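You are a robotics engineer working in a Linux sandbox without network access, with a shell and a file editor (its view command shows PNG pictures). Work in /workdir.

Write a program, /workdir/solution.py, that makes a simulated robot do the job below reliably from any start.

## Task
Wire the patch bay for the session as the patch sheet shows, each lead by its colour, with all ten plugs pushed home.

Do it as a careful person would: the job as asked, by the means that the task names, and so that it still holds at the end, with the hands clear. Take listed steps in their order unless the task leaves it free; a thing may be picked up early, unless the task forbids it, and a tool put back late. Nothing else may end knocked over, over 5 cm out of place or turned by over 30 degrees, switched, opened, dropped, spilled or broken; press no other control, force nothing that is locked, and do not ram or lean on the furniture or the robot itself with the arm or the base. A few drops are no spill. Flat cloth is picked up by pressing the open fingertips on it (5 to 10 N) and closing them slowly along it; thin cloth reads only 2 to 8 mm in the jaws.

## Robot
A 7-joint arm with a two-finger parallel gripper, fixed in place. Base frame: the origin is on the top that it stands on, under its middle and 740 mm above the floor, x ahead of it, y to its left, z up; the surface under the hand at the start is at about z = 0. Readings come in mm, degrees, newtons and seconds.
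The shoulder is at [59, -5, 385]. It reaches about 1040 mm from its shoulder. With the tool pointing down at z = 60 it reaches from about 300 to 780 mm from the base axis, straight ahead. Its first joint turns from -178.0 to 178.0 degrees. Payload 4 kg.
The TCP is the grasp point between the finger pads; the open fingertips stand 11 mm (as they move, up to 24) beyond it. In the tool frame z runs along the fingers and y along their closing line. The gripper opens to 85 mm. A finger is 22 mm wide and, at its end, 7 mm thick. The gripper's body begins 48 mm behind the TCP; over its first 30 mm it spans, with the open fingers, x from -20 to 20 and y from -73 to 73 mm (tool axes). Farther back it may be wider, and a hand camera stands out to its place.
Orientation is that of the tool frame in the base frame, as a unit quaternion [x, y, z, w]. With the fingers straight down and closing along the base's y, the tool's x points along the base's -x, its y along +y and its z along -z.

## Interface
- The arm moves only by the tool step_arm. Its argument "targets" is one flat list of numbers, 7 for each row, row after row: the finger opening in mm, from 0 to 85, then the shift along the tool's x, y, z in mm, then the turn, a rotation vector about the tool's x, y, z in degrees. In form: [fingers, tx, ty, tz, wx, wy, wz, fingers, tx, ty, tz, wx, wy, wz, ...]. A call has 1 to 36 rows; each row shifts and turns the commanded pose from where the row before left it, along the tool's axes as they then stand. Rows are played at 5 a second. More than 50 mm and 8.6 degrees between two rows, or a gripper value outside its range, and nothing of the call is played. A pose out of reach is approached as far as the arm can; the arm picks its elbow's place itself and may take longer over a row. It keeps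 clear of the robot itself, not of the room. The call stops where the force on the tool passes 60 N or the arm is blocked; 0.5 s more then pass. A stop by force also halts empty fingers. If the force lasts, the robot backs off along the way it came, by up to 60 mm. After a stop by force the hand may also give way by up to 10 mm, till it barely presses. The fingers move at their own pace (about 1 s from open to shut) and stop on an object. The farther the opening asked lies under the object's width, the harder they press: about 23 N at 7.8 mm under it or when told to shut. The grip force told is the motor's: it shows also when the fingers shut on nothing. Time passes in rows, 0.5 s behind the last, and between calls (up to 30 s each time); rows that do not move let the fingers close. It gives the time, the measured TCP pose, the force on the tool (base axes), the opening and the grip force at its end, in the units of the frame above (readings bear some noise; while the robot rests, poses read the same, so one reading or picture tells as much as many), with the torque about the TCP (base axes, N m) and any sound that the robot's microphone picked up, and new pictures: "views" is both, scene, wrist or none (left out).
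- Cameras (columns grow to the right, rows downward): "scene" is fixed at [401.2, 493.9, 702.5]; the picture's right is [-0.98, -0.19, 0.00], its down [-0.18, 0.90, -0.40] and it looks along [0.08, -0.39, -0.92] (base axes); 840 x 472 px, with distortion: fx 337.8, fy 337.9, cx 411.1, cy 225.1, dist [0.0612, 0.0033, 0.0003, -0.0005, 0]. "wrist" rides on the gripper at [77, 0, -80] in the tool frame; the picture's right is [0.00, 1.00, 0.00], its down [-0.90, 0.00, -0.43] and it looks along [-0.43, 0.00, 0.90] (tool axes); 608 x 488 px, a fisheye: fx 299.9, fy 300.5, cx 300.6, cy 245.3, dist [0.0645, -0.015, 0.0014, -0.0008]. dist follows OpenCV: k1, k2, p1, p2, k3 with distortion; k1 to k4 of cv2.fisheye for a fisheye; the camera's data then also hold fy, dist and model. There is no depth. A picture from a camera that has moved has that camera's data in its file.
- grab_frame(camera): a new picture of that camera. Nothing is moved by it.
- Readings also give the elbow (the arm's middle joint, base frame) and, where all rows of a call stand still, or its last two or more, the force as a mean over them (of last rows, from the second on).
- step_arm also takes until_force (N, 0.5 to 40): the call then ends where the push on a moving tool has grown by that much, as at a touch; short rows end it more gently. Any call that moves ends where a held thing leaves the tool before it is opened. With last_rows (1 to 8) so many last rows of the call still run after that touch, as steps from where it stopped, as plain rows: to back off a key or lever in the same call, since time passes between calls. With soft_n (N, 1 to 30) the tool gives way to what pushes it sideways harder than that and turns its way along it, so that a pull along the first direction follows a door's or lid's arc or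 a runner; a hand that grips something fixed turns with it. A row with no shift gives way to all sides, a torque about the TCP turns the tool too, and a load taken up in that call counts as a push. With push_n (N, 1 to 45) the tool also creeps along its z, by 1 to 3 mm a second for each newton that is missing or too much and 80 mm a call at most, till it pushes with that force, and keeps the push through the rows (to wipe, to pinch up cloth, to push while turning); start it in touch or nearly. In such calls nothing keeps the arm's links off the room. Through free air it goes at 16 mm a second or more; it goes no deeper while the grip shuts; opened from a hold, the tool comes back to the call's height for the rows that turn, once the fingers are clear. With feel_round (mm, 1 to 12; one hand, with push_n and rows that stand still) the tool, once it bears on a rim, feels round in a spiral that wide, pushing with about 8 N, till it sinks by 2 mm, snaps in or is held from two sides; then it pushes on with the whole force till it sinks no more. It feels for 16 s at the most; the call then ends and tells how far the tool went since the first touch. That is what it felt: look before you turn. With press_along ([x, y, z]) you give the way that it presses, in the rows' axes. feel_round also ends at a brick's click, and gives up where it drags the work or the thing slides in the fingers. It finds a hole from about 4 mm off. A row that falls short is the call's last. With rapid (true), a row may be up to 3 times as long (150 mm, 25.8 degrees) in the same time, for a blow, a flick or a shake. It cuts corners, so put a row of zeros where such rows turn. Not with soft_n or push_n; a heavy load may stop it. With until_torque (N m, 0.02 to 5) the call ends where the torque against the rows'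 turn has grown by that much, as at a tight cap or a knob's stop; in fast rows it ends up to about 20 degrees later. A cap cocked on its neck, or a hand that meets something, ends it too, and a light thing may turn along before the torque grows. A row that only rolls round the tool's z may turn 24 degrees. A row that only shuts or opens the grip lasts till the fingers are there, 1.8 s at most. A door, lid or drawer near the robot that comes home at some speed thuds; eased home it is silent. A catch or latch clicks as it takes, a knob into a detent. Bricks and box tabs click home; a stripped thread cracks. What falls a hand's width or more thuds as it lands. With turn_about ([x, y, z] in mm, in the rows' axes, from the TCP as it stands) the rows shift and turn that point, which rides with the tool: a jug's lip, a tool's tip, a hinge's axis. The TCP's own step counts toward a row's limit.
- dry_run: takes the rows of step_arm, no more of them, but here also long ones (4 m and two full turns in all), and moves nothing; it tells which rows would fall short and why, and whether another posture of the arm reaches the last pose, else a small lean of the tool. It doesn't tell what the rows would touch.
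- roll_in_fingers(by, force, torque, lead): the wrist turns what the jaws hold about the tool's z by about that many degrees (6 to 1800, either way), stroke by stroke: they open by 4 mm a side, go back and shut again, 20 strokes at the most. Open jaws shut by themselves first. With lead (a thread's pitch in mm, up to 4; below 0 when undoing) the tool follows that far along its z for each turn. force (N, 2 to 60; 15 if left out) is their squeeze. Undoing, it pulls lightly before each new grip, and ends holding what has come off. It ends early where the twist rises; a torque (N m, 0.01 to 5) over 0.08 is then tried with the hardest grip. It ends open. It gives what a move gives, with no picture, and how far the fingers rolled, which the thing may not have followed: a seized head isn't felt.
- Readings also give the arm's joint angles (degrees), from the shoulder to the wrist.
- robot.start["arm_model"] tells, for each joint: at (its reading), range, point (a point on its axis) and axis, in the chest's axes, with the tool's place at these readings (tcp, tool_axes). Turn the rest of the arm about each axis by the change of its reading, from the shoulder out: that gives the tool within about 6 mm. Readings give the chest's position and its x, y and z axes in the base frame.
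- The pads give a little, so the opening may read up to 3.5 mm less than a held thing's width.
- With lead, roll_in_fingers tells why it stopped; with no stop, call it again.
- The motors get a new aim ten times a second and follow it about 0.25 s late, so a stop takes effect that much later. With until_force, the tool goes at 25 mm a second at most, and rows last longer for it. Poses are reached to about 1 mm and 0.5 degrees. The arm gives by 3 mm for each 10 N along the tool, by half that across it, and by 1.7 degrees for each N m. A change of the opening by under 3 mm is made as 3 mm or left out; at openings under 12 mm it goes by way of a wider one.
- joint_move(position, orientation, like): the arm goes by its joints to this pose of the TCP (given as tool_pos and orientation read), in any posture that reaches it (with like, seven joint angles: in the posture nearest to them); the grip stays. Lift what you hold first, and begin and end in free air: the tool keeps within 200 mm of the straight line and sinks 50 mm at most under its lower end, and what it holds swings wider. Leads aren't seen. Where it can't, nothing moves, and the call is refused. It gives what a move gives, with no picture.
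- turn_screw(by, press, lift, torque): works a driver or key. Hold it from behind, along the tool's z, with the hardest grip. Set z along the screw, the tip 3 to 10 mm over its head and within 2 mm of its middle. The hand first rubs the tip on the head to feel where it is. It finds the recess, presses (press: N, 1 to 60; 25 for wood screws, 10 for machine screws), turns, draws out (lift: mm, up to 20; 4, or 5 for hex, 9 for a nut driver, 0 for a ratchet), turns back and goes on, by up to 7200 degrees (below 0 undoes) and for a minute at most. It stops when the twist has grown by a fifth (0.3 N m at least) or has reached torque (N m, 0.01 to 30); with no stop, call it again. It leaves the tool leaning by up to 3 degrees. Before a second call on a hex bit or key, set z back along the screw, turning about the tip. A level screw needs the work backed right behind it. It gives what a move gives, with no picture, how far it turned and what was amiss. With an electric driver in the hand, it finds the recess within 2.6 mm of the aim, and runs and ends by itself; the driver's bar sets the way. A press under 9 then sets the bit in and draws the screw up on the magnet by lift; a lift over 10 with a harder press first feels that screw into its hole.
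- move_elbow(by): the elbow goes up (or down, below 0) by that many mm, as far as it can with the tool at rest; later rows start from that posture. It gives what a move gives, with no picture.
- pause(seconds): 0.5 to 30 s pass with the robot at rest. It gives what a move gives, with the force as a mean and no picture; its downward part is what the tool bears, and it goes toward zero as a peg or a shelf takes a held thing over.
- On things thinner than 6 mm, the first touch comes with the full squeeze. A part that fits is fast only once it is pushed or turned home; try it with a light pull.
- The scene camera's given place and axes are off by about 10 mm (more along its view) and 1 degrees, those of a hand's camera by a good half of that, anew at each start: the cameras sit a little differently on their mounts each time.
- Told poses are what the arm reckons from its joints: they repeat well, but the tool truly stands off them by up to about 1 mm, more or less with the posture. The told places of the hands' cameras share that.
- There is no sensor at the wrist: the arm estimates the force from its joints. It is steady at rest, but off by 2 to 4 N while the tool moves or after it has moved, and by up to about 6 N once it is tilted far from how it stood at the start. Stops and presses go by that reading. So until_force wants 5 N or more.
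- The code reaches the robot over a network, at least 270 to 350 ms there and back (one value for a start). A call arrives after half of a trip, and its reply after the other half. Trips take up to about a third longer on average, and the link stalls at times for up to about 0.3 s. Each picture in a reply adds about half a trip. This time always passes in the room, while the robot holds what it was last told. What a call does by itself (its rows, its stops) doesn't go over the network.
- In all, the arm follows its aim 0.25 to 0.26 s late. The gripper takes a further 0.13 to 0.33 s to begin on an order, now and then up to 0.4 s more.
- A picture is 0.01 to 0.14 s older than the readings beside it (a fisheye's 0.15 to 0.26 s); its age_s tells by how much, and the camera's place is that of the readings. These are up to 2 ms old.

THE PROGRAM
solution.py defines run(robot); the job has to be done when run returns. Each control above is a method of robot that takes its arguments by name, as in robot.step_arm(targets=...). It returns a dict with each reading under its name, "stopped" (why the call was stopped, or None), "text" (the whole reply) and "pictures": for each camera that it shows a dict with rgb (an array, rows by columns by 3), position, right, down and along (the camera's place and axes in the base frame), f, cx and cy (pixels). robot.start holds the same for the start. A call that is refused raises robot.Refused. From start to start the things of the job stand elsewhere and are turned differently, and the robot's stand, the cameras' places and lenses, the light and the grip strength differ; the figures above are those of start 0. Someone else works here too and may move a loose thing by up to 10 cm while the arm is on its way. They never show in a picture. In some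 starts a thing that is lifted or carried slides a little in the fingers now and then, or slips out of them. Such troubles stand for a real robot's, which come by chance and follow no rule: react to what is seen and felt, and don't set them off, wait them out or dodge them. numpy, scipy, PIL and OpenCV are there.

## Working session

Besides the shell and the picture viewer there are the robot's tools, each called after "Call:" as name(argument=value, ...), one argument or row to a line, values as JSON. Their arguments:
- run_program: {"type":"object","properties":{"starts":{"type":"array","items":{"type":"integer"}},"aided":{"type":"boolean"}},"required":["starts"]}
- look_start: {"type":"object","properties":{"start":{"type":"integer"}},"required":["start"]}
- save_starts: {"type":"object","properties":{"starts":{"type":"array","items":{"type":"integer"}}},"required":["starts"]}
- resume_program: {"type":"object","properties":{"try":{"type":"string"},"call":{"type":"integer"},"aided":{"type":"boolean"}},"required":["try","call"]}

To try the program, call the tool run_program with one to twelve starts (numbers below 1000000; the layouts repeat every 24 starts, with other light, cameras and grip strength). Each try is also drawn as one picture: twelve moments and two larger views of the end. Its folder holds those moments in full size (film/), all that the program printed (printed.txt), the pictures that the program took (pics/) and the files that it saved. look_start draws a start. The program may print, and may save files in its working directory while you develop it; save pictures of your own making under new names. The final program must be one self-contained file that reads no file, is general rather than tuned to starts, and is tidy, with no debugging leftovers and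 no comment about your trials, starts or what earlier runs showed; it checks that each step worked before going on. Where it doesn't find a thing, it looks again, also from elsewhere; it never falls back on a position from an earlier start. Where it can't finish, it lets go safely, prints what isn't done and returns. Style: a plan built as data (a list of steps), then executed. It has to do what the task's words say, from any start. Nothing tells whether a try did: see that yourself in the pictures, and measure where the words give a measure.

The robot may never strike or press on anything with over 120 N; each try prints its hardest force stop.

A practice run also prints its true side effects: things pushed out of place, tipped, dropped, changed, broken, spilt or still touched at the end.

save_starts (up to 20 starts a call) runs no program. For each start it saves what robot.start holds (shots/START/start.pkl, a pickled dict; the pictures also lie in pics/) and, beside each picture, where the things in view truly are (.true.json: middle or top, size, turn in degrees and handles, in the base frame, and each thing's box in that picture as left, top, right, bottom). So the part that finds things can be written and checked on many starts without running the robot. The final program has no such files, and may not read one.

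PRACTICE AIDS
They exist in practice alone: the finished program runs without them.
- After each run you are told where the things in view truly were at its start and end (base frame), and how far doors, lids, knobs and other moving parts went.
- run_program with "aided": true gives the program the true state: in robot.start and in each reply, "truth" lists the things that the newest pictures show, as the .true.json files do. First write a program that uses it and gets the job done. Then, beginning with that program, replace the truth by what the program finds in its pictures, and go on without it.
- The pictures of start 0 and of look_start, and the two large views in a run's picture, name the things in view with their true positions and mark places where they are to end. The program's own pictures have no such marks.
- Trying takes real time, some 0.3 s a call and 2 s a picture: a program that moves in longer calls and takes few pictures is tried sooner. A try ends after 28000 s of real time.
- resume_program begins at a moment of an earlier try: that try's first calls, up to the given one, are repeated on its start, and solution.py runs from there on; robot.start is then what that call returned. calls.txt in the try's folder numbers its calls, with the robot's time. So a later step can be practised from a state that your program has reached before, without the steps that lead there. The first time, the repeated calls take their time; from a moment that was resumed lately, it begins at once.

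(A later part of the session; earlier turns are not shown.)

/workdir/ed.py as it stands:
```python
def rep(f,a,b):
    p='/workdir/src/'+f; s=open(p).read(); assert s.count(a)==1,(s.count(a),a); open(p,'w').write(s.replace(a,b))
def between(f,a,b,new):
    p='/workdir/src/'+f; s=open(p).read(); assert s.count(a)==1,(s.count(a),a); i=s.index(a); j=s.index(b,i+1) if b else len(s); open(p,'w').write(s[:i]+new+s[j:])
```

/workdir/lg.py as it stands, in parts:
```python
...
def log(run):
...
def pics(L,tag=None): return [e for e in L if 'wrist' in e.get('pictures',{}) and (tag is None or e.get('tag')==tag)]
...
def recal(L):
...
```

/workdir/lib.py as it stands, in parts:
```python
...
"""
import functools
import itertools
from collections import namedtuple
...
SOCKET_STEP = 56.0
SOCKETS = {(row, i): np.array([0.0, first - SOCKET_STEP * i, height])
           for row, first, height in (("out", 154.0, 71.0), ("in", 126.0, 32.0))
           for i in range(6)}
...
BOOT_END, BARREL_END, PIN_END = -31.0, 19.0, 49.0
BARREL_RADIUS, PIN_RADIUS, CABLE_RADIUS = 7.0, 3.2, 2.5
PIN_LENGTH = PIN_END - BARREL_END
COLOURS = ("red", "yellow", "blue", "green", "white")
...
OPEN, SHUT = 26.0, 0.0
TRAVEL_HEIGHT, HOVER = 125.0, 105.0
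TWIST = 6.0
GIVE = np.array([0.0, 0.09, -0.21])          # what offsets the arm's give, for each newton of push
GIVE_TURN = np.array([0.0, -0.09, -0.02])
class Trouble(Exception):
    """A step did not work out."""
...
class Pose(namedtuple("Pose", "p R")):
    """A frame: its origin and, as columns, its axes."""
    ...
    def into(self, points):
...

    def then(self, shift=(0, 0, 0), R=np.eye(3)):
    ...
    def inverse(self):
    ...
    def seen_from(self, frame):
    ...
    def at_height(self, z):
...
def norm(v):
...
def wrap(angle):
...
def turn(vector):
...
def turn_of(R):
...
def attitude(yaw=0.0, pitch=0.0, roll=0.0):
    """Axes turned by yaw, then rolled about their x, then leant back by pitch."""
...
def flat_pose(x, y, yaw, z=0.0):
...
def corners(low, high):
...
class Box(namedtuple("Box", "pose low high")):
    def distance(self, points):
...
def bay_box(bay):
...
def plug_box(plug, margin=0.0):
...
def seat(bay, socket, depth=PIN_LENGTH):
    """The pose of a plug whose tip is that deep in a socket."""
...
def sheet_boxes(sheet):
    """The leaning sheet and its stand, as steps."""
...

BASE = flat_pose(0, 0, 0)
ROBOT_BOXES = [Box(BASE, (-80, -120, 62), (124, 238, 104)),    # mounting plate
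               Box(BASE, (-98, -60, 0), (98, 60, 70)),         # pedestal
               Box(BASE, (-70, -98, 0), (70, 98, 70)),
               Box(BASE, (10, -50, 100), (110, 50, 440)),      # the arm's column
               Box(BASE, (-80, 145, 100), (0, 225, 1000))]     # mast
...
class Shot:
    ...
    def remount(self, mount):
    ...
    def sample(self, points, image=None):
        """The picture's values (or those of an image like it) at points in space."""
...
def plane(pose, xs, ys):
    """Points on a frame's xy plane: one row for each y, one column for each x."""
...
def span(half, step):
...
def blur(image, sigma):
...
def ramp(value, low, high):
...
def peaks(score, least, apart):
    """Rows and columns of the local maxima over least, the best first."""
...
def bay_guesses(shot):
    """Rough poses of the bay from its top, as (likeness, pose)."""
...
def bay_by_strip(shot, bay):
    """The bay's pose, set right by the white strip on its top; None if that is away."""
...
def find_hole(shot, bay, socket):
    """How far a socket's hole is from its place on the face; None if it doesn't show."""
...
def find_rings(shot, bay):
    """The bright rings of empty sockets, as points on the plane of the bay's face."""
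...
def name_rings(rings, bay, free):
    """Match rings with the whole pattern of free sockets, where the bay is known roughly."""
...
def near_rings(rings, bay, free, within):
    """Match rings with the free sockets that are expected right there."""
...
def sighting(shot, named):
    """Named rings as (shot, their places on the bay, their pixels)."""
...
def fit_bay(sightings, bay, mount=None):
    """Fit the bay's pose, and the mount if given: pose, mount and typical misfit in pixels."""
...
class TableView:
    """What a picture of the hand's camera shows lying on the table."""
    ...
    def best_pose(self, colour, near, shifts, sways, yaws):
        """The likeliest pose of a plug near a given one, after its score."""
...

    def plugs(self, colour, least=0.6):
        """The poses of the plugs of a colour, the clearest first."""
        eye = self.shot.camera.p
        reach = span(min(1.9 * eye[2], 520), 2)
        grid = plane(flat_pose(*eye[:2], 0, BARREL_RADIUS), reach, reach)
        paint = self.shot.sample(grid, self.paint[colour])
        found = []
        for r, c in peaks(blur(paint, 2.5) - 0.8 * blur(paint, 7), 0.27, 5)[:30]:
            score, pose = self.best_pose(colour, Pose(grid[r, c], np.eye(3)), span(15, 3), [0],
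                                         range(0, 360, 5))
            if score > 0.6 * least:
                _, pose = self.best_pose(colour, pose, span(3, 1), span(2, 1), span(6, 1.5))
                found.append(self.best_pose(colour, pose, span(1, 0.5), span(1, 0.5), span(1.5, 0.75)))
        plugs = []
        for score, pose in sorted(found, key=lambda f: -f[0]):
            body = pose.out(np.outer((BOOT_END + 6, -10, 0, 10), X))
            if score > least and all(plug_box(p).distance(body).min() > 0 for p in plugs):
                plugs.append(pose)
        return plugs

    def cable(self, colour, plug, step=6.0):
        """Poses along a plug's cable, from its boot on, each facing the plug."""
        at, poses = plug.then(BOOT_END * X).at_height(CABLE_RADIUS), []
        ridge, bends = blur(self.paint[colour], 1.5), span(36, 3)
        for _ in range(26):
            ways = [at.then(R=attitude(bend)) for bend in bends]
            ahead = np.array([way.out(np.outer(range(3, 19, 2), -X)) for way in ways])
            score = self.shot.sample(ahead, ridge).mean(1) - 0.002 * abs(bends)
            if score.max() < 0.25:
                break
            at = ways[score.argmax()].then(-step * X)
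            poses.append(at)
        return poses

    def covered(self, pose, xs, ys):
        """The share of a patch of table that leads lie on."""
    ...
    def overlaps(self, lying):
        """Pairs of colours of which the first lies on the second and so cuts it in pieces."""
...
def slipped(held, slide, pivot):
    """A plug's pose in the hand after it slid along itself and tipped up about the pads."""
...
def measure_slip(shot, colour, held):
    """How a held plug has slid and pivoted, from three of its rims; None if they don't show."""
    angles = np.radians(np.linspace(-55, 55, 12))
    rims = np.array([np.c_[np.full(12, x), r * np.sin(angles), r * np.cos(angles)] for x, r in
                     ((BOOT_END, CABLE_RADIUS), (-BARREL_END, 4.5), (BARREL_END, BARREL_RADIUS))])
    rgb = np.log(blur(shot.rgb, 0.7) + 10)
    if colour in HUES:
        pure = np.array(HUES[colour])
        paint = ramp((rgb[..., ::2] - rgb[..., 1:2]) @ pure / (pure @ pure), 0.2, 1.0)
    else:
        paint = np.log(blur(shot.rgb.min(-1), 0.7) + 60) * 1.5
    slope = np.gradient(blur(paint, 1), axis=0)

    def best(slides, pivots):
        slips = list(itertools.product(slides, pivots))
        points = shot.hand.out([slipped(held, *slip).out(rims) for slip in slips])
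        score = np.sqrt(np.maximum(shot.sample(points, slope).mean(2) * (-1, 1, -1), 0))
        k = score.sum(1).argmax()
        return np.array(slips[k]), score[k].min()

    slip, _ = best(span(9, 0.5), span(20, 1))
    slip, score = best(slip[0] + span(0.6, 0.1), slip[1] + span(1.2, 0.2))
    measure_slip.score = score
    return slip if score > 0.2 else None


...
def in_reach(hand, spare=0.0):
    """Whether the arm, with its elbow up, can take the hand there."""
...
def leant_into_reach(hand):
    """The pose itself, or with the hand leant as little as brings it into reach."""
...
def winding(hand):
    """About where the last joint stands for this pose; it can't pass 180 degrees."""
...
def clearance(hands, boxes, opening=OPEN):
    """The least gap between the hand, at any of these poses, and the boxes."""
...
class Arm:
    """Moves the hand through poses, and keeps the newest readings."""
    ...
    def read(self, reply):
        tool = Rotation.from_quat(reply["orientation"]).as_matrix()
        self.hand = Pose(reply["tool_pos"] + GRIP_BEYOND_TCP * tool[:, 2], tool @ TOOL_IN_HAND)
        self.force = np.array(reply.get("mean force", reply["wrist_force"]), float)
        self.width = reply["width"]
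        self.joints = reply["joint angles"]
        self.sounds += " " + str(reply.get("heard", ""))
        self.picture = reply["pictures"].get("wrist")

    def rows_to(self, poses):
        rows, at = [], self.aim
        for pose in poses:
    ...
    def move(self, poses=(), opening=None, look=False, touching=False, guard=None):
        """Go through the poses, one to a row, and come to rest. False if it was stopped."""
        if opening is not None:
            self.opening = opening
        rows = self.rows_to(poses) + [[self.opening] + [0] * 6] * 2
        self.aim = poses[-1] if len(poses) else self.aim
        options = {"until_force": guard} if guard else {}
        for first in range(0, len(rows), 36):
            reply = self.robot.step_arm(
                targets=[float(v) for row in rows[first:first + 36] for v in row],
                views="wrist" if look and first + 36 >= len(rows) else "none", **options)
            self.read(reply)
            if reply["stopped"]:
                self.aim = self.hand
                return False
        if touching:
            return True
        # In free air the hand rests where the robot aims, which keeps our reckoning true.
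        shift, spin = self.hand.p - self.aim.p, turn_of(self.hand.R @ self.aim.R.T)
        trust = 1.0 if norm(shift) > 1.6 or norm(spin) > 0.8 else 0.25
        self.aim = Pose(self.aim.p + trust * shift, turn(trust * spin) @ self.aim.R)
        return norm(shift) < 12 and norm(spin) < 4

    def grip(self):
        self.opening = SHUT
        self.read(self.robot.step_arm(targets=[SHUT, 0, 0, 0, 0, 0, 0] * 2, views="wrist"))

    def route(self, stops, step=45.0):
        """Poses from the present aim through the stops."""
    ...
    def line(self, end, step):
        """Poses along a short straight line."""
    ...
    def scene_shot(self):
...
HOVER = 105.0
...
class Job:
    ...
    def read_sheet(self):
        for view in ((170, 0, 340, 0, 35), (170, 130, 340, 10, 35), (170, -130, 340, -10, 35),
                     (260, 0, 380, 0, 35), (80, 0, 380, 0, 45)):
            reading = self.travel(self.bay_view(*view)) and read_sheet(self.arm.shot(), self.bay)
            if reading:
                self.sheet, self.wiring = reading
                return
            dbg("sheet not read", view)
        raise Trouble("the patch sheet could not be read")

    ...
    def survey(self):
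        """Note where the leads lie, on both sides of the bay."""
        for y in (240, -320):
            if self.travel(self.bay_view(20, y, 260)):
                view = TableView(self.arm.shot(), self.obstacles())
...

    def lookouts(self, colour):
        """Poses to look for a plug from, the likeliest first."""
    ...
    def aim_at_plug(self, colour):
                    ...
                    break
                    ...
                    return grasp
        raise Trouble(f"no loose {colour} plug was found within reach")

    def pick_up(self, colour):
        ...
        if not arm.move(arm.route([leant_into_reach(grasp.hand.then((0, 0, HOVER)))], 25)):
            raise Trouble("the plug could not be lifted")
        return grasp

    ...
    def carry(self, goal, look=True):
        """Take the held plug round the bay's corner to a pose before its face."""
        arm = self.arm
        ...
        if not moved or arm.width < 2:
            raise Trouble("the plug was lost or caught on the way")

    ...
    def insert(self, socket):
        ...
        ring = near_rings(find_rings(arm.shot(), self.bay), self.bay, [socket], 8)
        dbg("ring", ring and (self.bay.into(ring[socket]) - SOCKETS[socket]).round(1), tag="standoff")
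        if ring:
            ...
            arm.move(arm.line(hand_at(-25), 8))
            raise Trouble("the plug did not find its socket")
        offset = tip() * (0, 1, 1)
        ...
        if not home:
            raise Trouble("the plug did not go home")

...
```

View /workdir/v/a.png

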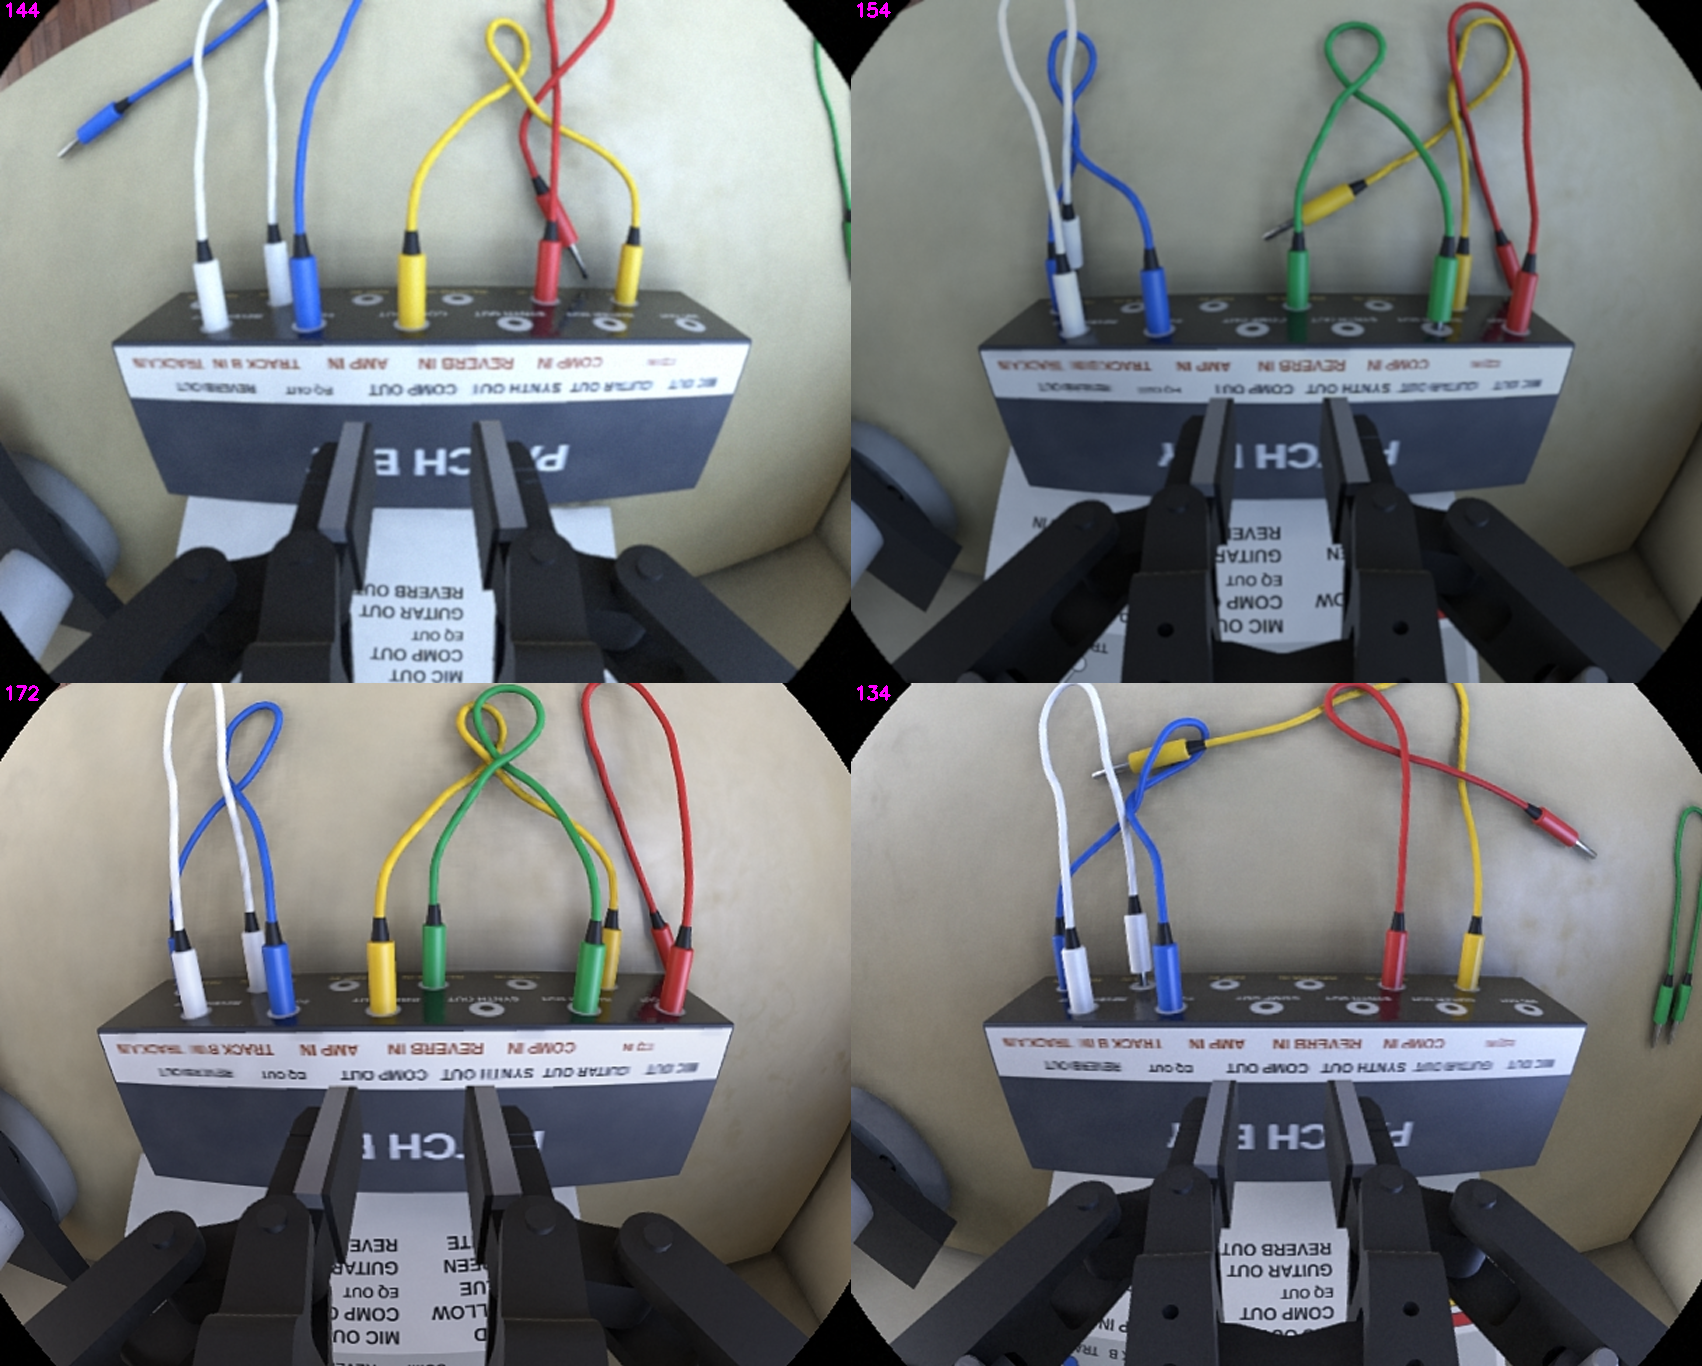

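```bash
cd /workdir && cat > src/f_grasp.py <<'EOF'
# ---------------------------------------------------------------- grasps

# Where a lead can be pinched. Only a firm grip on the barrel will do for plugging in.
Spot = namedtuple("Spot", "pose width firm cost")
Grasp = namedtuple("Grasp", "hand cost spot opening held")    # held: the plug in the hand's frame
Rake = namedtuple("Rake", "hand cost end")

LEANS = [(cost, attitude(skew, 0, roll), attitude(0, pitch)) for cost, skew, pitch, roll in sorted(
    (abs(skew) + max(pitch, -3 * pitch) + 1.5 * abs(roll), skew, pitch, roll)
    for skew in (0, -15, 15) for pitch in range(-30, 41, 5) for roll in range(-27, 28, 3))]


def over_table(hand, width, gap=0.3):
    """The pose moved along the fingers till their tips are a gap over the table."""
    tips = hand.out(corners((-11, -width / 2 - 7, -7), (11, width / 2 + 7, -7)))
    return hand.then((0, 0, (gap - tips[:, 2].min()) / hand.R[2, 2]))


def holding(plug, held, roll=0.0):
    """The pose of the hand that puts a held plug at a pose."""
    return plug.then(R=attitude(roll=roll)).then(*held.inverse())


def approachable(hand, boxes, opening):
    """Whether the hand can come down to a pose along its fingers."""
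    way = [hand.then(up * Z) for up in (0, 15, 35, 65, HOVER)]
    return (in_reach(hand) and in_reach(way[3]) and clearance(way, boxes, opening) > 4
            and abs(winding(hand)) < 170)


def barrel_spot(plug):
    return Spot(holding(plug, WELL_HELD), 2 * BARREL_RADIUS, True, 0)


def spots_on(plug, cable):
    barrel = barrel_spot(plug)
    return [barrel, barrel._replace(firm=False, cost=50),
            Spot(plug.then(10 * X), barrel.width, False, 90),
            Spot(plug.then(37 * X), 2 * PIN_RADIUS, False, 110),
            *(Spot(pose, 2 * CABLE_RADIUS, False, 130 + 6 * k) for k, pose in enumerate(cable[2::2]))]


def grasp_at(plug, spot, opening, boxes):
    """The most upright grasp at a spot that is deep enough, in reach and clear of the boxes."""
    gap, least = (-0.5, 1.0) if spot.width < 2 * PIN_RADIUS else (0.3, 2.2)
    for cost, turned, pitched in LEANS:
        aligned = spot.pose.then(R=turned)
        hand = over_table(aligned.then(R=pitched), spot.width, gap)
        depths = 7 + hand.into(aligned.out(np.outer([0] if spot.firm else [-8, 8], X)))[:, 2]
        leans_over_tip = pitched[0, 2] > 0.1
        if (depths.max() >= least and not (spot.firm and leans_over_tip)
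                and approachable(hand, boxes, opening)):
            held = aligned.then(*plug.seen_from(spot.pose)).seen_from(hand)
            return Grasp(hand, cost + spot.cost, spot, opening, held)
    return None


def rakes_at(plug, boxes):
    """Strokes of the shut fingers that bring a plug sideways to where a firm grasp gets at it."""
    for side in (-1, 1):
        ends = (plug.then(side * far * Y) for far in range(15, 150, 20))
        end = next((p for p in ends if grasp_at(p, barrel_spot(p), OPEN, boxes)), None)
        for roll in sorted(range(-30, 56, 5), key=abs) if end else ():
            beside = plug.then(R=attitude(roll=-side * roll)).then(-side * 19 * Y)
            hand = over_table(beside, SHUT, 1.5)
            stroke = end.out(side * 35 * Y) - plug.p
            way = [Pose(hand.p + t * stroke, hand.R) for t in np.linspace(0, 1, 6)]
            if all(approachable(pose, boxes, SHUT) for pose in way):
                yield Rake(hand, 80 + 0.5 * abs(roll) + 0.2 * norm(stroke), way[-1])
                break


def best_move(plug, cable, boxes, penalty):
    """The best grasp or rake for a lying plug. penalty rates the strips where the fingers land."""
    moves = []

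    def may_win(cost):
        return all(cost < move.cost for move in moves)

    for spot, (play, cost) in itertools.product(spots_on(plug, cable), ((12, 0), (6, 10))):
        opening = max(spot.width + play, 13)
        strip = np.linspace(spot.width / 2 + 2.5, opening / 2 + 8, 6)
        cost += penalty(spot.pose, np.r_[-strip, strip])
        grasp = may_win(cost + spot.cost) and grasp_at(plug, spot, opening, boxes)
        if grasp:
            moves.append(grasp._replace(cost=grasp.cost + cost))
    if may_win(90):
        moves += [rake._replace(cost=rake.cost + penalty(Pose(rake.hand.out(-7 * Z), plug.R), span(7, 2)))
                  for rake in rakes_at(plug, boxes)]
    return min(moves, key=lambda move: move.cost, default=None)


EOF
cat > src/g_job.py <<'EOF'
# ---------------------------------------------------------------- the job

class Job:
    """The steps of the job, and what is known so far."""

    def __init__(self, robot):
        self.arm = Arm(robot)
        self.bay = self.sheet = self.wiring = None
        self.seated = {}        # socket: colour of the plug in it
        self.home = set()       # sockets whose plug went home
        self.lying = {}         # colour: poses of its loose plugs, as seen last
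        self.overlaps = set()   # pairs of colours of which the first lies on the second
        self.misses = []        # places where a grasp came to nothing
        self.held = None        # pose of a held plug in the hand

    # ---- getting about

    def free_sockets(self):
        return [s for s in SOCKETS if s not in self.seated]

    def obstacles(self, but=None):
        boxes = list(ROBOT_BOXES)
        if self.bay is not None:
            boxes += [plug_box(seat(self.bay, s), 1) for s in self.seated if s != but]
            boxes += [bay_box(self.bay)]
            boxes += ([Box(self.bay, (200, -350, 0), (500, 350, 270))] if self.sheet is None
                      else sheet_boxes(self.sheet))
        return boxes

    def bay_view(self, x, y, z, yaw=0, pitch=0):
        return self.bay.then((x, y, z), attitude(yaw, pitch))

    def travel(self, goal, look=True):
        """Take the hand up, across and down to a pose, as low as is clear."""
        arm, boxes = self.arm, self.obstacles()
        goal = leant_into_reach(goal)
        wanted = min(12.0, clearance([arm.aim], boxes) - 1, max(clearance([goal], boxes) - 1, 2))
        for height in (TRAVEL_HEIGHT, 160, 220, 300, 350):
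            stops = [leant_into_reach(pose.at_height(height)) for pose in (arm.aim, goal)
                     if pose.p[2] < height] + [goal]
            if clearance(arm.route(stops, 12.0), boxes) >= wanted:
                return arm.move(arm.route(stops), SHUT if self.held else OPEN, look)
        dbg("no way to", goal.p.round())
        return False

    def rise(self):
        """Draw the hand back along its fingers, out of the leads."""
        arm = self.arm
        up = np.clip(TRAVEL_HEIGHT - arm.aim.p[2], 0, HOVER)
        return arm.move(arm.route([leant_into_reach(arm.aim.then(t * up * Z)) for t in (0.1, 0.25, 1)], 25))

    def descend(self, hand, opening):
        """Come down to a pose along the fingers, feeling the way: how far short it ends."""
        arm = self.arm
        if not arm.move(arm.route([leant_into_reach(hand.then(up * Z)) for up in (80, 22)], 30), opening):
            raise Trouble("the way down is blocked")
        arm.move(arm.line(hand, 5), guard=9)
        return hand.into(arm.hand.p)[2]

    def release(self, opening):
        self.arm.move(opening=opening, touching=True)
        self.held = None
        self.rise()

    # ---- the bay and the sheet

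    def find_bay(self):
        """Find the bay roughly, and make sure of it from above."""
        arm = self.arm
        for lookout in [arm.aim] + [flat_pose(450, y, yaw, 380) for y in (-250, 200) for yaw in (-60, 30)]:
            if lookout is not arm.aim and not self.travel(lookout):
                continue
            guesses = bay_guesses(arm.shot())[:1] + bay_guesses(arm.scene_shot())[:1]
            for _, self.bay in sorted(guesses, key=lambda guess: -guess[0]):
                seen = self.travel(self.bay_view(20, -20, 320)) and bay_guesses(arm.shot())
                dbg("bay", [round(g[0], 2) for g in guesses], seen and round(seen[0][0], 2))
                if seen and seen[0][0] > 0.55:
                    self.bay = seen[0][1]
                    return
        raise Trouble("the patch bay was not found")

    def calibrate(self):
        """Fit the bay's pose and the camera's mount to the sockets, seen from several sides."""
        arm, free, sightings = self.arm, self.free_sockets(), []
        bay, mount = self.bay, arm.mount
        for view in ((-80, 0, 170, 0, 25), (-100, 70, 130, -50, 15), (-60, -14, 112, 0, 0),
                     (-100, -100, 130, 50, 15), (-120, -30, 150, 0, 30), (-110, 30, 140, -30, 20),
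                     (-110, -70, 140, 30, 20), (-70, 40, 120, 0, 10)):
            if not self.travel(bay.then(view[:3], attitude(*view[3:]))):
                continue
            shot = arm.shot()
            shot.remount(mount)
            rings = find_rings(shot, bay)
            named = near_rings(rings, bay, free, 20) if sightings else name_rings(rings, bay, free)
            if len(named) >= (3 if sightings else 8):
                sightings.append(sighting(shot, named))
                bay, mount, misfit = fit_bay(sightings, bay, mount)
                dbg("cal", len(named), round(misfit, 2), mount.round(1))
                if len(sightings) >= 4 and misfit < 1:
                    self.bay, arm.mount = bay, mount
                    return
        self.find_bay()
        raise Trouble("the bay's sockets were not made out")

    def check_bay(self, shot):
        """Set the bay's pose right by a picture from before it. False if it has gone far."""
        bay = bay_by_strip(shot, self.bay)
        if bay is None:
            dbg("no strip", tag="nostrip")
            self.find_bay()
            return False
        rings = near_rings(find_rings(shot, bay), bay, self.free_sockets(), 20)
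        if len(rings) > 1:
            bay = bay.then(np.median([bay.into(rings[s]) - SOCKETS[s] for s in rings], 0) * Y)
        dbg("  bay", self.bay.into(bay.p)[:2].round(1), round(wrap(bay.yaw - self.bay.yaw), 1), len(rings), tag="high")
        moved, self.bay = norm(bay.p - self.bay.p), bay
        return moved < 10

    def read_sheet(self):
        for view in ((170, 0, 340, 0, 35), (170, 130, 340, 10, 35), (170, -130, 340, -10, 35),
                     (260, 0, 380, 0, 35), (80, 0, 380, 0, 45)):
            reading = self.travel(self.bay_view(*view)) and read_sheet(self.arm.shot(), self.bay)
            dbg("sheet", bool(reading), tag="sheet")
            if reading:
                self.sheet, self.wiring = reading
                return
        raise Trouble("the patch sheet could not be read")

    # ---- finding a loose plug

    def table_view(self):
        return TableView(self.arm.shot(), self.obstacles())

    def survey(self):
        """Note where the leads lie, on both sides of the bay."""
        for place in ((20, 260, 260), (20, -320, 260), (-70, 300, 240), (100, -300, 280), (-60, 0, 290)):
            if len(self.lying) < len(COLOURS) and self.travel(self.bay_view(*place)):
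                view = self.table_view()
                seen = {colour: view.plugs(colour)[:2] for colour in COLOURS}
                self.overlaps |= view.overlaps(seen)
                self.lying.update({colour: plugs for colour, plugs in seen.items()
                                   if len(plugs) > len(self.lying.get(colour, []))})
                dbg("survey", {c: [where(p) for p in v] for c, v in seen.items() if v}, self.overlaps, tag="survey")

    def sightings_of(self, colour):
        """This colour's loose plugs, with the view of them: as remembered, then from lookouts."""
        known = self.lying.get(colour, [])
        yield known, None
        places = [self.bay.into(plug.p) for plug in known[:1]]
        places += [SOCKETS[s] - 110 * X for s, c in self.seated.items() if c == colour]
        views = [(x + 40, y + aside, 220) for aside in (0, -110, 110) for x, y, _ in places]
        views += [(x, y, 290, yaw) for x, yaw in ((-60, 0), (90, 0), (-130, 50), (-130, -50))
                  for y in (-340, 0, 300)]
        for lookout in views:
            if self.travel(self.bay_view(*lookout)):
                view = self.table_view()
                yield view.plugs(colour), view

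    def choose(self, colour, plugs, view):
        """The best grasp or rake on any of the plugs, and the plug that it is for."""
        def penalty(pose, strips):
            misses = sum(norm((pose.p - place)[:2]) < 9 for place in self.misses)
            return 45 * misses + (600 * view.covered(pose, span(12, 2), strips) if view else 0)

        choices = [(best_move(plug, view.cable(colour, plug) if view else [], self.obstacles(), penalty), plug)
                   for plug in plugs[:2]]
        dbg("  choose", [(where(p), m and (round(m.cost), kind(m))) for m, p in choices], tag=view and "look")
        return min((choice for choice in choices if choice[0]), default=(None, None),
                   key=lambda choice: choice[0].cost + 0.4 * abs(self.bay.into(choice[1].p)[1]))

    def aim_at_plug(self, colour):
        """Bring the hand over a loose plug of this colour: the grasp or rake, and the plug."""
        for plugs, view in self.sightings_of(colour):
            move, plug = self.choose(colour, plugs, view)
            for last in (False, False, True):
                if not move or not self.travel(move.hand.then(HOVER * Z)):
                    break
                close = self.table_view()
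                plugs = close.plugs(colour, expected=plugs if view else ())
                if not plugs:
                    dbg("  not seen from close", tag="look")
                    break
                self.lying[colour], view, planned = plugs[:2], close, move.hand
                move, plug = self.choose(colour, plugs, view)
                if move and (last or norm(move.hand.p - planned.p) < 25
                             and norm(turn_of(move.hand.R.T @ planned.R)) < 25):
                    if not last or self.travel(move.hand.then(HOVER * Z), look=False):
                        return move, plug
        raise Trouble(f"no loose {colour} plug was found within reach")

    # ---- picking it up

    def take(self, colour):
        """Get a firm grip on a loose plug; one that lies badly is first brought elsewhere."""
        for _ in range(6):
            move, plug = self.aim_at_plug(colour)
            if isinstance(move, Rake):
                self.rake(move)
                self.lying[colour] = [Pose(plug.p + move.end.p - move.hand.p, plug.R)]
                continue
            self.pick_up(move)
            if move.spot.firm:
                self.lying[colour] = [other for other in self.lying[colour] if other is not plug]
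                return
            self.set_down(colour)
        raise Trouble(f"no {colour} plug could be gripped firmly")

    def rake(self, rake):
        self.misses.append(rake.hand.out(-7 * Z))
        if self.descend(rake.hand, SHUT) < 5:
            self.arm.move(self.arm.line(rake.end, 5), guard=9)
        dbg("  raked", rake.end.into(self.arm.hand.p).round(1))
        self.rise()

    def pick_up(self, grasp):
        arm, spot = self.arm, grasp.spot
        self.misses.append(spot.pose.p)
        landing = max(grasp.hand, over_table(grasp.hand, grasp.opening, 0), key=lambda hand: hand.p[2])
        short = self.descend(landing, grasp.opening)
        if short > 8:
            raise Trouble("the fingers landed on something beside the plug")
        if short < 1.5 and norm(landing.p - grasp.hand.p) > 0.4:
            arm.move(opening=max(spot.width + 3, 13), touching=True)
            arm.move([grasp.hand], touching=True)
        arm.grip()
        self.held = Pose(arm.hand.into(grasp.hand.out(grasp.held.p)), grasp.held.R)
        self.held.p[1] = grasp.held.p[1]
        dbg("  grip", kind(grasp), "short", round(short, 1), "w", arm.width, self.held.p.round(1), tag="grip")
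        if not -2.5 < arm.width - spot.width < (1.2 if spot.firm else 3):
            self.release(grasp.opening)
            raise Trouble("the fingers did not close on the plug alone")
        if not self.rise() or arm.width < 2:
            raise Trouble("the plug could not be lifted")
        if spot.firm:
            self.misses.pop()

    # ---- carrying it, and laying it down

    def carry(self, goal, look=True):
        """Take the held plug round the bay's corner to a pose before its face."""
        arm = self.arm
        x, y, z = self.bay.into(arm.aim.p)
        stops = [arm.aim.at_height(TRAVEL_HEIGHT)] if z < TRAVEL_HEIGHT - 5 else []
        if x > -110 and abs(y - self.bay.into(goal.p)[1]) > 30:
            stops.append(Pose(self.bay.out((-130, y, TRAVEL_HEIGHT)), arm.aim.R))
        moved = arm.move(arm.route([leant_into_reach(pose) for pose in stops + [goal]], 30), look=look)
        if not moved or arm.width < 2:
            raise Trouble("the plug was lost or caught on the way")

    def parking(self, colour):
        """Where the held plug can be laid down to be gripped well: its pose and the hand's."""
        now, boxes = self.arm.hand.then(*self.held), self.obstacles()
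        plugs = [seat(self.bay, s) for s in self.seated] + sum(self.lying.values(), [])
        leads = [Box(plug, (-240, -7, -100), (PIN_END, 7, 100)) for plug in plugs]
        tethers = [seat(self.bay, s).p for s, c in self.seated.items() if c == colour]

        def cost(plug):
            points = plug.out(np.outer((-40, 0, 40), X))
            loop = self.bay.into(plug.out(-230 * X))
            return (sum(120 * ramp(lead.distance(points).min(), 70, 15) for lead in leads)
                    + sum(max(norm(plug.p - tether) - 180, 0) for tether in tethers)
                    + 0.5 * max(-280 - loop[0], 0)
                    + 0.15 * norm(plug.p - now.p) + 0.4 * abs(wrap(plug.yaw - now.yaw)))

        places = [self.bay.then(*flat_pose(x, y, yaw, BARREL_RADIUS))
                  for x in (-70, -110, -150) for y in span(360, 30) for yaw in span(90, 30)]
        for plug in sorted(places, key=cost):
            level = holding(plug, self.held)
            hand = leant_into_reach(level)
            hand = max(hand.then(Z), over_table(hand, OPEN, 1.5), key=lambda pose: pose.p[2])
            if norm(turn_of(hand.R.T @ level.R)) < 15 and clearance([hand], boxes) > 15:
                grasp = grasp_at(plug, barrel_spot(plug), OPEN, boxes)
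                if grasp and grasp.cost < 15:
                    return plug, hand
        raise Trouble("there is no room to lay the plug down")

    def set_down(self, colour):
        plug, hand = self.parking(colour)
        dbg("  park", where(plug))
        self.carry(hand.then(HOVER * Z), look=False)
        self.descend(hand, SHUT)
        self.release(self.arm.width + 10)
        self.lying[colour] = [plug]

    def recover(self, colour):
        """After a mishap: lay down what the hand still holds, and get clear."""
        arm = self.arm
        if self.held and arm.width > 2:
            with contextlib.suppress(Trouble):
                self.set_down(colour)
        if self.held:
            self.lying[colour] = [flat_pose(*arm.hand.p[:2], arm.hand.yaw, BARREL_RADIUS)]
            if arm.width > 2:
                arm.move(arm.line(leant_into_reach(arm.aim.at_height(15)), 5), guard=9)
            self.release(arm.width + 10)
        self.rise()

    # ---- plugging it in

    def roll_for(self, socket, held):
        """The least roll about the plug with which the hand clears the plugs beside it."""
        def merit(roll):
            hands = [holding(seat(self.bay, socket), held, roll + t) for t in (-TWIST, TWIST)]
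            return min(clearance(hands, boxes, 19), 1.0) - 0.01 * abs(roll)

        boxes = [plug_box(seat(self.bay, s)) for s in self.seated if s != socket]
        return max(span(36, 3), key=merit) if boxes else 0.0

    def check_grip(self, shot, colour, socket, limit):
        """Allow for how the plug has moved in the fingers. False if that isn't made out."""
        slip = measure_slip(shot, colour, self.held)
        dbg("  slip", slip if slip is None else slip.round(1))
        if slip is None or abs(slip[1]) > limit:
            return False
        self.held = slipped(self.held, *slip)
        return clearance([holding(seat(self.bay, socket), self.held)], [bay_box(self.bay)]) > -2

    def insert(self, colour, socket):
        arm = self.arm
        for _ in range(3):
            self.carry(self.bay_view(-75, SOCKETS[socket][1], 150))
            shot = arm.shot()
            if self.check_bay(shot):
                break
        else:
            raise Trouble("the bay is not where it was")
        if not self.check_grip(shot, colour, socket, 14):
            raise Trouble("the plug sits badly in the fingers")
        plugging = Plugging(self, socket, self.held)
        before = plugging.hand_at(-25)
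        if not arm.move(arm.route([plugging.hand_at(-30).at_height(TRAVEL_HEIGHT), before], 15), look=True):
            raise Trouble("the plug was lost or caught before its socket")
        shot = arm.shot()
        hole = find_hole(shot, self.bay, socket)
        dbg("  hole", hole if hole is None else hole[1:].round(1), "roll", plugging.roll, tag="standoff")
        if hole is not None:
            self.bay = self.bay.then(hole * Y)
        self.check_grip(shot, colour, socket, 7)
        plugging.enter()
        plugging.push()

    def press_home(self, socket, gap):
        """Grip a plug that stands out of its socket anew, and push it on."""
        arm = self.arm
        plugging = Plugging(self, socket, WELL_HELD)
        hand = holding(seat(self.bay, socket, PIN_LENGTH - gap), WELL_HELD, plugging.roll)
        if not self.travel(hand.then(HOVER * Z), look=False) or self.descend(hand, 21) > 3:
            raise Trouble("the fingers did not get round the plug")
        plugging.rest = arm.force
        arm.grip()
        if abs(arm.width - 2 * BARREL_RADIUS) > 2:
            self.release(21)
            raise Trouble("the fingers did not close on the plug")
        self.held = WELL_HELD
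        plugging.push()

    def inspect(self, colour, socket):
        """How far the plug in a socket stands out from its seat, seen from above."""
        for aside in (0, -35, 35):
            if not self.travel(self.bay_view(-20, SOCKETS[socket][1] + aside, 190)):
                raise Trouble("the hand did not get over the socket")
            shot = self.arm.shot()
            self.bay = bay_by_strip(shot, self.bay) or self.bay
            gap = TableView(shot, self.obstacles(but=socket)).standing_out(colour, seat(self.bay, socket))
            dbg("  gap", gap, tag="inspect")
            if gap is not None:
                if list(self.seated.values()).count(colour) == 1:
                    loose = TableView(shot, self.obstacles()).plugs(colour)[:1]
                    self.lying[colour] = loose or self.lying.get(colour, [])
                return gap
        del self.seated[socket]
        self.home.discard(socket)
        raise Trouble("the plug is not in its socket")

    def connect(self, colour, socket):
        """See to it that a plug of this colour is home in the socket."""
        dbg("=====", colour, socket)
        if socket not in self.seated:
            self.take(colour)
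            self.insert(colour, socket)
        for last in (False, False, True):
            gap = self.inspect(colour, socket)
            if gap < 4 and socket in self.home:
                return
            if not last:
                self.press_home(socket, gap)
        raise Trouble("the plug did not go home")

    def withdraw(self):
        if not self.travel(self.bay_view(-20, 0, 250), look=False):
            raise Trouble("the hand did not get clear")


class Plugging:
    """The way of a held plug into its socket. Depths are those of the plug's tip."""

    def __init__(self, job, socket, held):
        self.job, self.arm, self.socket = job, job.arm, socket
        self.roll = job.roll_for(socket, held)
        self.offset = np.zeros(3)
        self.rest = job.arm.force

    def hand_at(self, depth, push=0.0, twist=0.0):
        plug = seat(self.job.bay, self.socket, depth)
        return holding(plug.then(self.offset + push * GIVE, turn(push * GIVE_TURN)),
                       self.job.held, self.roll + twist)

    def tip(self):
        tip = self.arm.hand.out(self.job.held.out(PIN_END * X))
        return self.job.bay.into(tip) - SOCKETS[self.socket]

    def force(self):
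        return (self.arm.force - self.rest) @ self.job.bay.R

    def back_out(self, why):
        self.arm.move(self.arm.line(self.hand_at(-30), 6))
        raise Trouble(why)

    def enter(self):
        """Set the tip into the hole, trying round about if it meets the rim."""
        arm = self.arm
        self.rest = arm.force
        for side, up in ((0, 0), (0, -2.5), (0, 2.5), (2.5, 0), (-2.5, 0), (0, -5), (0, 5)):
            back = [self.hand_at(-4)] if self.tip()[0] > -4 else arm.line(self.hand_at(-4), 8)
            self.offset = np.array([0, side, up], float)
            if not arm.move(back + [self.hand_at(d, max(d, 0) / 2) for d in (-4, -2, 0, 2, 4, 6, 7)],
                            touching=True):
                break
            dbg("    enter", self.tip().round(1), self.force().round(1))
            if self.tip()[0] > 4.3:
                self.offset = self.tip() * (0, 1, 1)
                return
        self.back_out("the plug did not find its socket")

    def push(self):
        """Twist the plug in till it snaps home or won't go on, and let it go there."""
        arm, job = self.arm, self.job
        arm.sounds, depth = "", self.tip()[0]
        for goal in [g for g in (30, 36, 40, 44, 48) if g > depth + 2]:
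            depths = np.linspace(depth, goal, 9 if goal - depth > 10 else 5)[1:]
            pushes = np.interp(depths, (7, 18, 30, 44), (2, 6, 11, 16))
            twists = itertools.cycle((TWIST, 0, -TWIST, 0))
            moved = arm.move([self.hand_at(*row) for row in zip(depths, pushes, twists)], touching=True)
            depth, force = goal, self.force()
            dbg("    push", self.tip().round(1), force.round(1), arm.sounds.split())
            if not moved or "snap" in arm.sounds or force[0] < -HARDEST_PUSH:
                break
            self.offset += 0.15 * (force - np.clip(force, -2, 2)) * (0, 1, 1)
        depth = self.tip()[0]
        at_stop = self.socket in job.seated and depth > PIN_LENGTH - 2 and self.force()[0] < -HARDEST_PUSH
        if "snap" in arm.sounds or at_stop:
            job.home.add(self.socket)
        elif depth < 14 and arm.width > 2:
            self.back_out("the plug jammed in its socket")
        job.seated[self.socket] = next(c for c in COLOURS if self.socket in job.wiring[c])
        arm.move(arm.line(self.hand_at(depth), 4), touching=True)
        job.release(21)


EOF
cat > src/h_run.py <<'EOF'
# ---------------------------------------------------------------- the plan

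Step = namedtuple("Step", "action colour socket", defaults=(None, None))
PREPARATION = [Step("find_bay"), Step("calibrate"), Step("read_sheet"), Step("survey")]


def awkwardness(order, places, overlaps):
    """How much leads get in each other's way in an order of (colour, first socket, second)."""
    cost, seated = 0.0, []
    for k, (colour, *sockets) in enumerate(order):
        x, y = places[colour]
        first = SOCKETS[sockets[0]][1]
        for later, *_ in order[k + 1:]:
            cost += 6 * ((later, colour) in overlaps)                       # drawn from under it
            cost += 2 * (min(y, first) < places[later][1] < max(y, first))  # towed across it
        for row, other in seated:
            cost += (2 if row == "out" else 1) * (min(y, first) < other < max(y, first))
            cost += 5 * (x < 0 and abs(other - y) < 80)                     # buried by it
        cost += 5 * (sockets[0][0] == "out" and x < 0 and abs(first - y) < 80)
        cost += 0.003 * abs(first - y)
        for socket in sockets:
            # The hand leans away from one plug over a lower socket, but can't pass between two.
            over = [other - SOCKETS[socket][1] for row, other in seated if row == "out" != socket[0]]
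            near, wider = ({d > 0 for d in over if abs(d) < n * SOCKET_STEP} for n in (1, 2))
            cost += (0, 2 * len(wider) - 1, 100)[len(near)]
            seated.append((socket[0], SOCKETS[socket][1]))
    return cost


def wiring_plan(job):
    """Connect lead after lead in the handiest order; then go over all plugs once more."""
    places = {colour: np.mean([job.bay.into(plug.p)[:2] for plug in job.lying.get(colour) or [job.bay]], 0)
              for colour in COLOURS}
    orders = (order for colours in itertools.permutations(COLOURS) for order in itertools.product(
        *([(c, *pair) for pair in itertools.permutations(job.wiring[c])] for c in colours)))
    order = min(orders, key=lambda order: awkwardness(order, places, job.overlaps))
    steps = [Step("connect", colour, socket) for colour, *sockets in order for socket in sockets]
    return steps + sorted(steps, key=lambda step: step.socket) + [Step("withdraw")]


def execute(job, plan, tries=4):
    """Do each step, and again where it fails. Gives the steps that stay undone, with the reason."""
    undone = {}
    for step in plan:
        for _ in range(tries):
            try:
                getattr(job, step.action)(*filter(None, step[1:]))
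                undone.pop(step, None)
                break
            except Trouble as trouble:
                dbg("TROUBLE", trouble)
                undone[step] = trouble
                job.recover(step.colour)
        if step in undone and step in PREPARATION:
            break
    return undone


def run(robot):
    job = Job(robot)
    undone = execute(job, PREPARATION) or execute(job, wiring_plan(job))
    for step, trouble in undone.items():
        print("Not done:", *filter(None, step), "-", trouble)
    print(f"{len(job.home)} of {2 * len(COLOURS)} plugs are home.")
EOF
cat > src/x_log.py <<'EOF'


import pickle, time, traceback
TAP=[]
def where(p):
    b=TAP[0].job.bay; return (*[int(round(v)) for v in b.into(p.p)[:2]],round(wrap(p.yaw-b.yaw)))
def kind(m):
    t=turn_of(attitude(m.hand.yaw).T@m.hand.R)[:2].round().astype(int).tolist()
    return 'rake%s>%d'%(t,norm(m.end.p-m.hand.p)) if isinstance(m,Rake) else 's%d/%d%s'%(m.spot.cost,m.opening,t)
def dbg(*a,tag=None):
    if not TAP: return
    t=TAP[0]
    print('#%d %.0fs'%(t.n,t.log[-1].get('clock',0) or 0),*[str(x).replace('array','').replace('np.float64','') for x in a],file=t.f,flush=True)
    if tag: t.log[-1]['tag']=tag; t.log[-1]['held']=None if t.job.held is None else tuple(t.job.held)
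    if a[0]=='=====': t.step=a[1:]
class Tap:
    def __init__(s, robot):
        s.r=robot; s.start=robot.start; s.Refused=robot.Refused; s.log=[dict(robot.start)]; s.n=0; s.step=None; TAP[:]=[s]; s.f=open('dbg.txt','w')
        np.set_printoptions(suppress=True,linewidth=200)
    def __getattr__(s, name):
        def f(**k):
            o=getattr(s.r,name)(**k); s.n+=1; j=s.job
            s.log.append(dict({q:s.log[-1].get(q) for q in ('tool_pos','orientation','width','clock')},**o,call=name,args=k,step=s.step,tag='',aim=tuple(j.arm.aim),mount=j.arm.mount.copy(),bay=None if j.bay is None else tuple(j.bay),sheet=None if j.sheet is None else tuple(j.sheet),seated=dict(j.seated)))
            if o.get('stopped'): dbg('   STOP',o['stopped'][:70],o.get('tool_pos'),o.get('wrist_force'))
            if o.get('heard') not in (None,'snap'): dbg('   HEARD',o['heard'])
            return o
        return f
_run,_init=run,Job.__init__
def _tapped(s,r): _init(s,r); r.job=s
Job.__init__=_tapped
def run(robot):
    r=Tap(robot); t0=time.process_time()
    try:
        _run(r); r.job.arm.shot(); dbg('end',round(time.process_time()-t0),tag='end')
    except Exception:
        dbg('CRASH',traceback.format_exc()); print('CRASH')
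    finally:
        pickle.dump(r.log,open('log.pkl','wb'))
EOF
python3 - <<'EOF'
from ed import *
rep('a_head.py','import functools\n','import contextlib\nimport functools\n')
rep('a_head.py','TWIST = 6.0\n','TWIST, HARDEST_PUSH = 6.0, 18.0\n')
rep('a_head.py','[0.0, 0.09, -0.21]','[0.0, 0.04, -0.21]')
rep('a_head.py','BASE = flat_pose(0, 0, 0)\n','BASE = flat_pose(0, 0, 0)\nWELL_HELD = flat_pose(5, 0, 0)    # a plug in the hand\n')
rep('d_plug.py','    measure_slip.score = score\n','')
rep('e_arm.py','''        self.read(self.robot.step_arm(targets=[SHUT, 0, 0, 0, 0, 0, 0] * 2, views="wrist"))
''','''        self.read(self.robot.step_arm(targets=[SHUT, 0, 0, 0, 0, 0, 0] * 2, views="none"))
''')
rep('e_arm.py','''        self.picture = reply["pictures"].get("wrist")
''','''        self.picture = reply["pictures"].get("wrist")
        if reply.get("stopped"):
            self.aim = self.hand
''')
rep('e_arm.py','''            if reply["stopped"]:
                self.aim = self.hand
''','''            if reply["stopped"]:
''')
between('d_plug.py','    def plugs(self','    def cable(','''    def plugs(self, colour, expected=()):
        """The poses of the plugs of a colour, the clearest first. Expected ones may be half hidden."""
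        eye = self.shot.camera.p
        reach = span(min(1.9 * eye[2], 520), 2)
        grid = plane(flat_pose(*eye[:2], 0, BARREL_RADIUS), reach, reach)
        paint = self.shot.sample(grid, self.paint[colour])
        rough = [self.best_pose(colour, Pose(grid[r, c], np.eye(3)), span(15, 3), [0], range(0, 360, 5))
                 for r, c in peaks(blur(paint, 2.5) - 0.8 * blur(paint, 7), 0.27, 5)[:30]]
        found = []
        for bonus, pose in [(0, p) for score, p in rough if score > 0.36] + [(0.2, p) for p in expected]:
            _, pose = self.best_pose(colour, pose, span(3, 1), span(2, 1), span(6, 1.5))
            score, pose = self.best_pose(colour, pose, span(1, 0.5), span(1, 0.5), span(1.5, 0.75))
            if score + bonus > 0.6:
                found.append((score, pose))
        plugs = []
        for _, pose in sorted(found, key=lambda f: -f[0]):
            body = pose.out(np.outer((BOOT_END + 6, -10, 0, 10), X))
            if all(plug_box(p).distance(body).min() > 0 for p in plugs):
                plugs.append(pose)
        return plugs

    def standing_out(self, colour, home):
        """How far a plug in a socket is from home; None if none of this colour shows there."""
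        score, pose = self.best_pose(colour, home, np.arange(-24, 4, 0.5), span(3, 1), span(3, 1.5))
        self.score = score
        return -float(home.into(pose.p)[0]) if score > 0.4 else None

''')
EOF
./mk.sh src/x_log.py && cat > t13.py <<'EOF'
from lg import *
import lib,time
lib.dbg=lambda *a,**k:None
np.set_printoptions(precision=2,suppress=True,linewidth=200)
for s in (0,4,9,14):
    L=log('013_start%d'%s); bay,m,f=recal(L); e=pics(L,'end')[0]; sh=shot(e,m)
    b2=bay_by_strip(sh,bay); print(s,b2 and bay.into(b2.p))
    out=[]
    for c,P in [(x['name'].split()[0],bay.into(x['centre'])) for x in e['truth'] if x['name'].endswith('plug')]:
        for so in SOCKETS:
            if norm((P-SOCKETS[so])[1:])<6:
                V=TableView(sh,[bay_box(bay)]); g=V.standing_out(c,seat(bay,so)); out.append((c,so[0]+str(so[1]),round(-10-P[0],1),g and round(g,1),round(V.score,2)))
    print(*out,sep='\n')
    V=TableView(sh,[bay_box(bay)]); print('empty',[ (V.standing_out(c,seat(bay,so)),round(V.score,2))[1] for so in (('out',2),('in',3)) for c in COLOURS])
EOF
python3 t13.py | sed 's/np.float64//g'
```

```text
0 [-2. -0.  0.]
('red', 'in1', (-0.8), 0.4, 0.61)
('yellow', 'out3', (-0.0), 1.0, 0.59)
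('yellow', 'in0', (-1.2), 0.5, 0.72)
('blue', 'out4', (0.3), -0.5, 0.57)
('white', 'in4', (-0.5), 0.0, 0.69)
('white', 'out5', (-0.2), -0.0, 0.57)
empty [0.04, 0.1, 0.1, 0.1, 0.09, 0.01, 0.01, 0.01, 0.01, 0.01]
4 [-2.5  -0.01  0.  ]
('red', 'out0', (-0.4), 1.5, 0.52)
('yellow', 'in0', (-0.4), 1.0, 0.56)
('blue', 'out4', (-1.1), 0.5, 0.55)
('blue', 'in5', (-0.4), 0.6, 0.44)
('green', 'in2', (-0.4), 0.5, 0.72)
('green', 'out1', (6.0), 8.4, 0.62)
('white', 'out5', (-0.4), -0.0, 0.44)
empty [0.0, 0.11, 0.0, 0.0, 0.0, 0.01, 0.01, 0.01, 0.01, 0.01]
9 [-2.5  -0.01  0.  ]
('red', 'out0', (-0.3), 0.5, 0.55)
('yellow', 'out3', (-0.4), 1.0, 0.54)
('yellow', 'in0', (-0.4), 0.9, 0.6)
('blue', 'in5', (-0.3), None, 0.2)
('blue', 'out4', (0.2), 0.5, 0.56)
('green', 'in2', (-0.2), 0.5, 0.74)
('green', 'out1', (-0.6), 0.5, 0.52)
('white', 'in4', (0.0), -0.0, 0.62)
('white', 'out5', (-0.1), -0.0, 0.55)
empty [0.0, 0.0, 0.0, 0.0, 0.0, 0.01, 0.01, 0.01, 0.01, 0.01]
14 [-2.5  -0.02  0.  ]
('red', 'in1', (0.9), 0.6, 0.73)
('yellow', 'in0', (1.6), 2.0, 0.71)
('blue', 'out4', (0.2), 0.5, 0.58)
('blue', 'in5', (-0.5), 0.1, 0.49)
('white', 'in4', (10.8), 11.0, 0.9)
('white', 'out5', (0.2), -0.0, 0.56)
empty [0.01, 0.02, 0.02, 0.02, 0.02, 0.01, 0.01, 0.01, 0.01, 0.01]
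```

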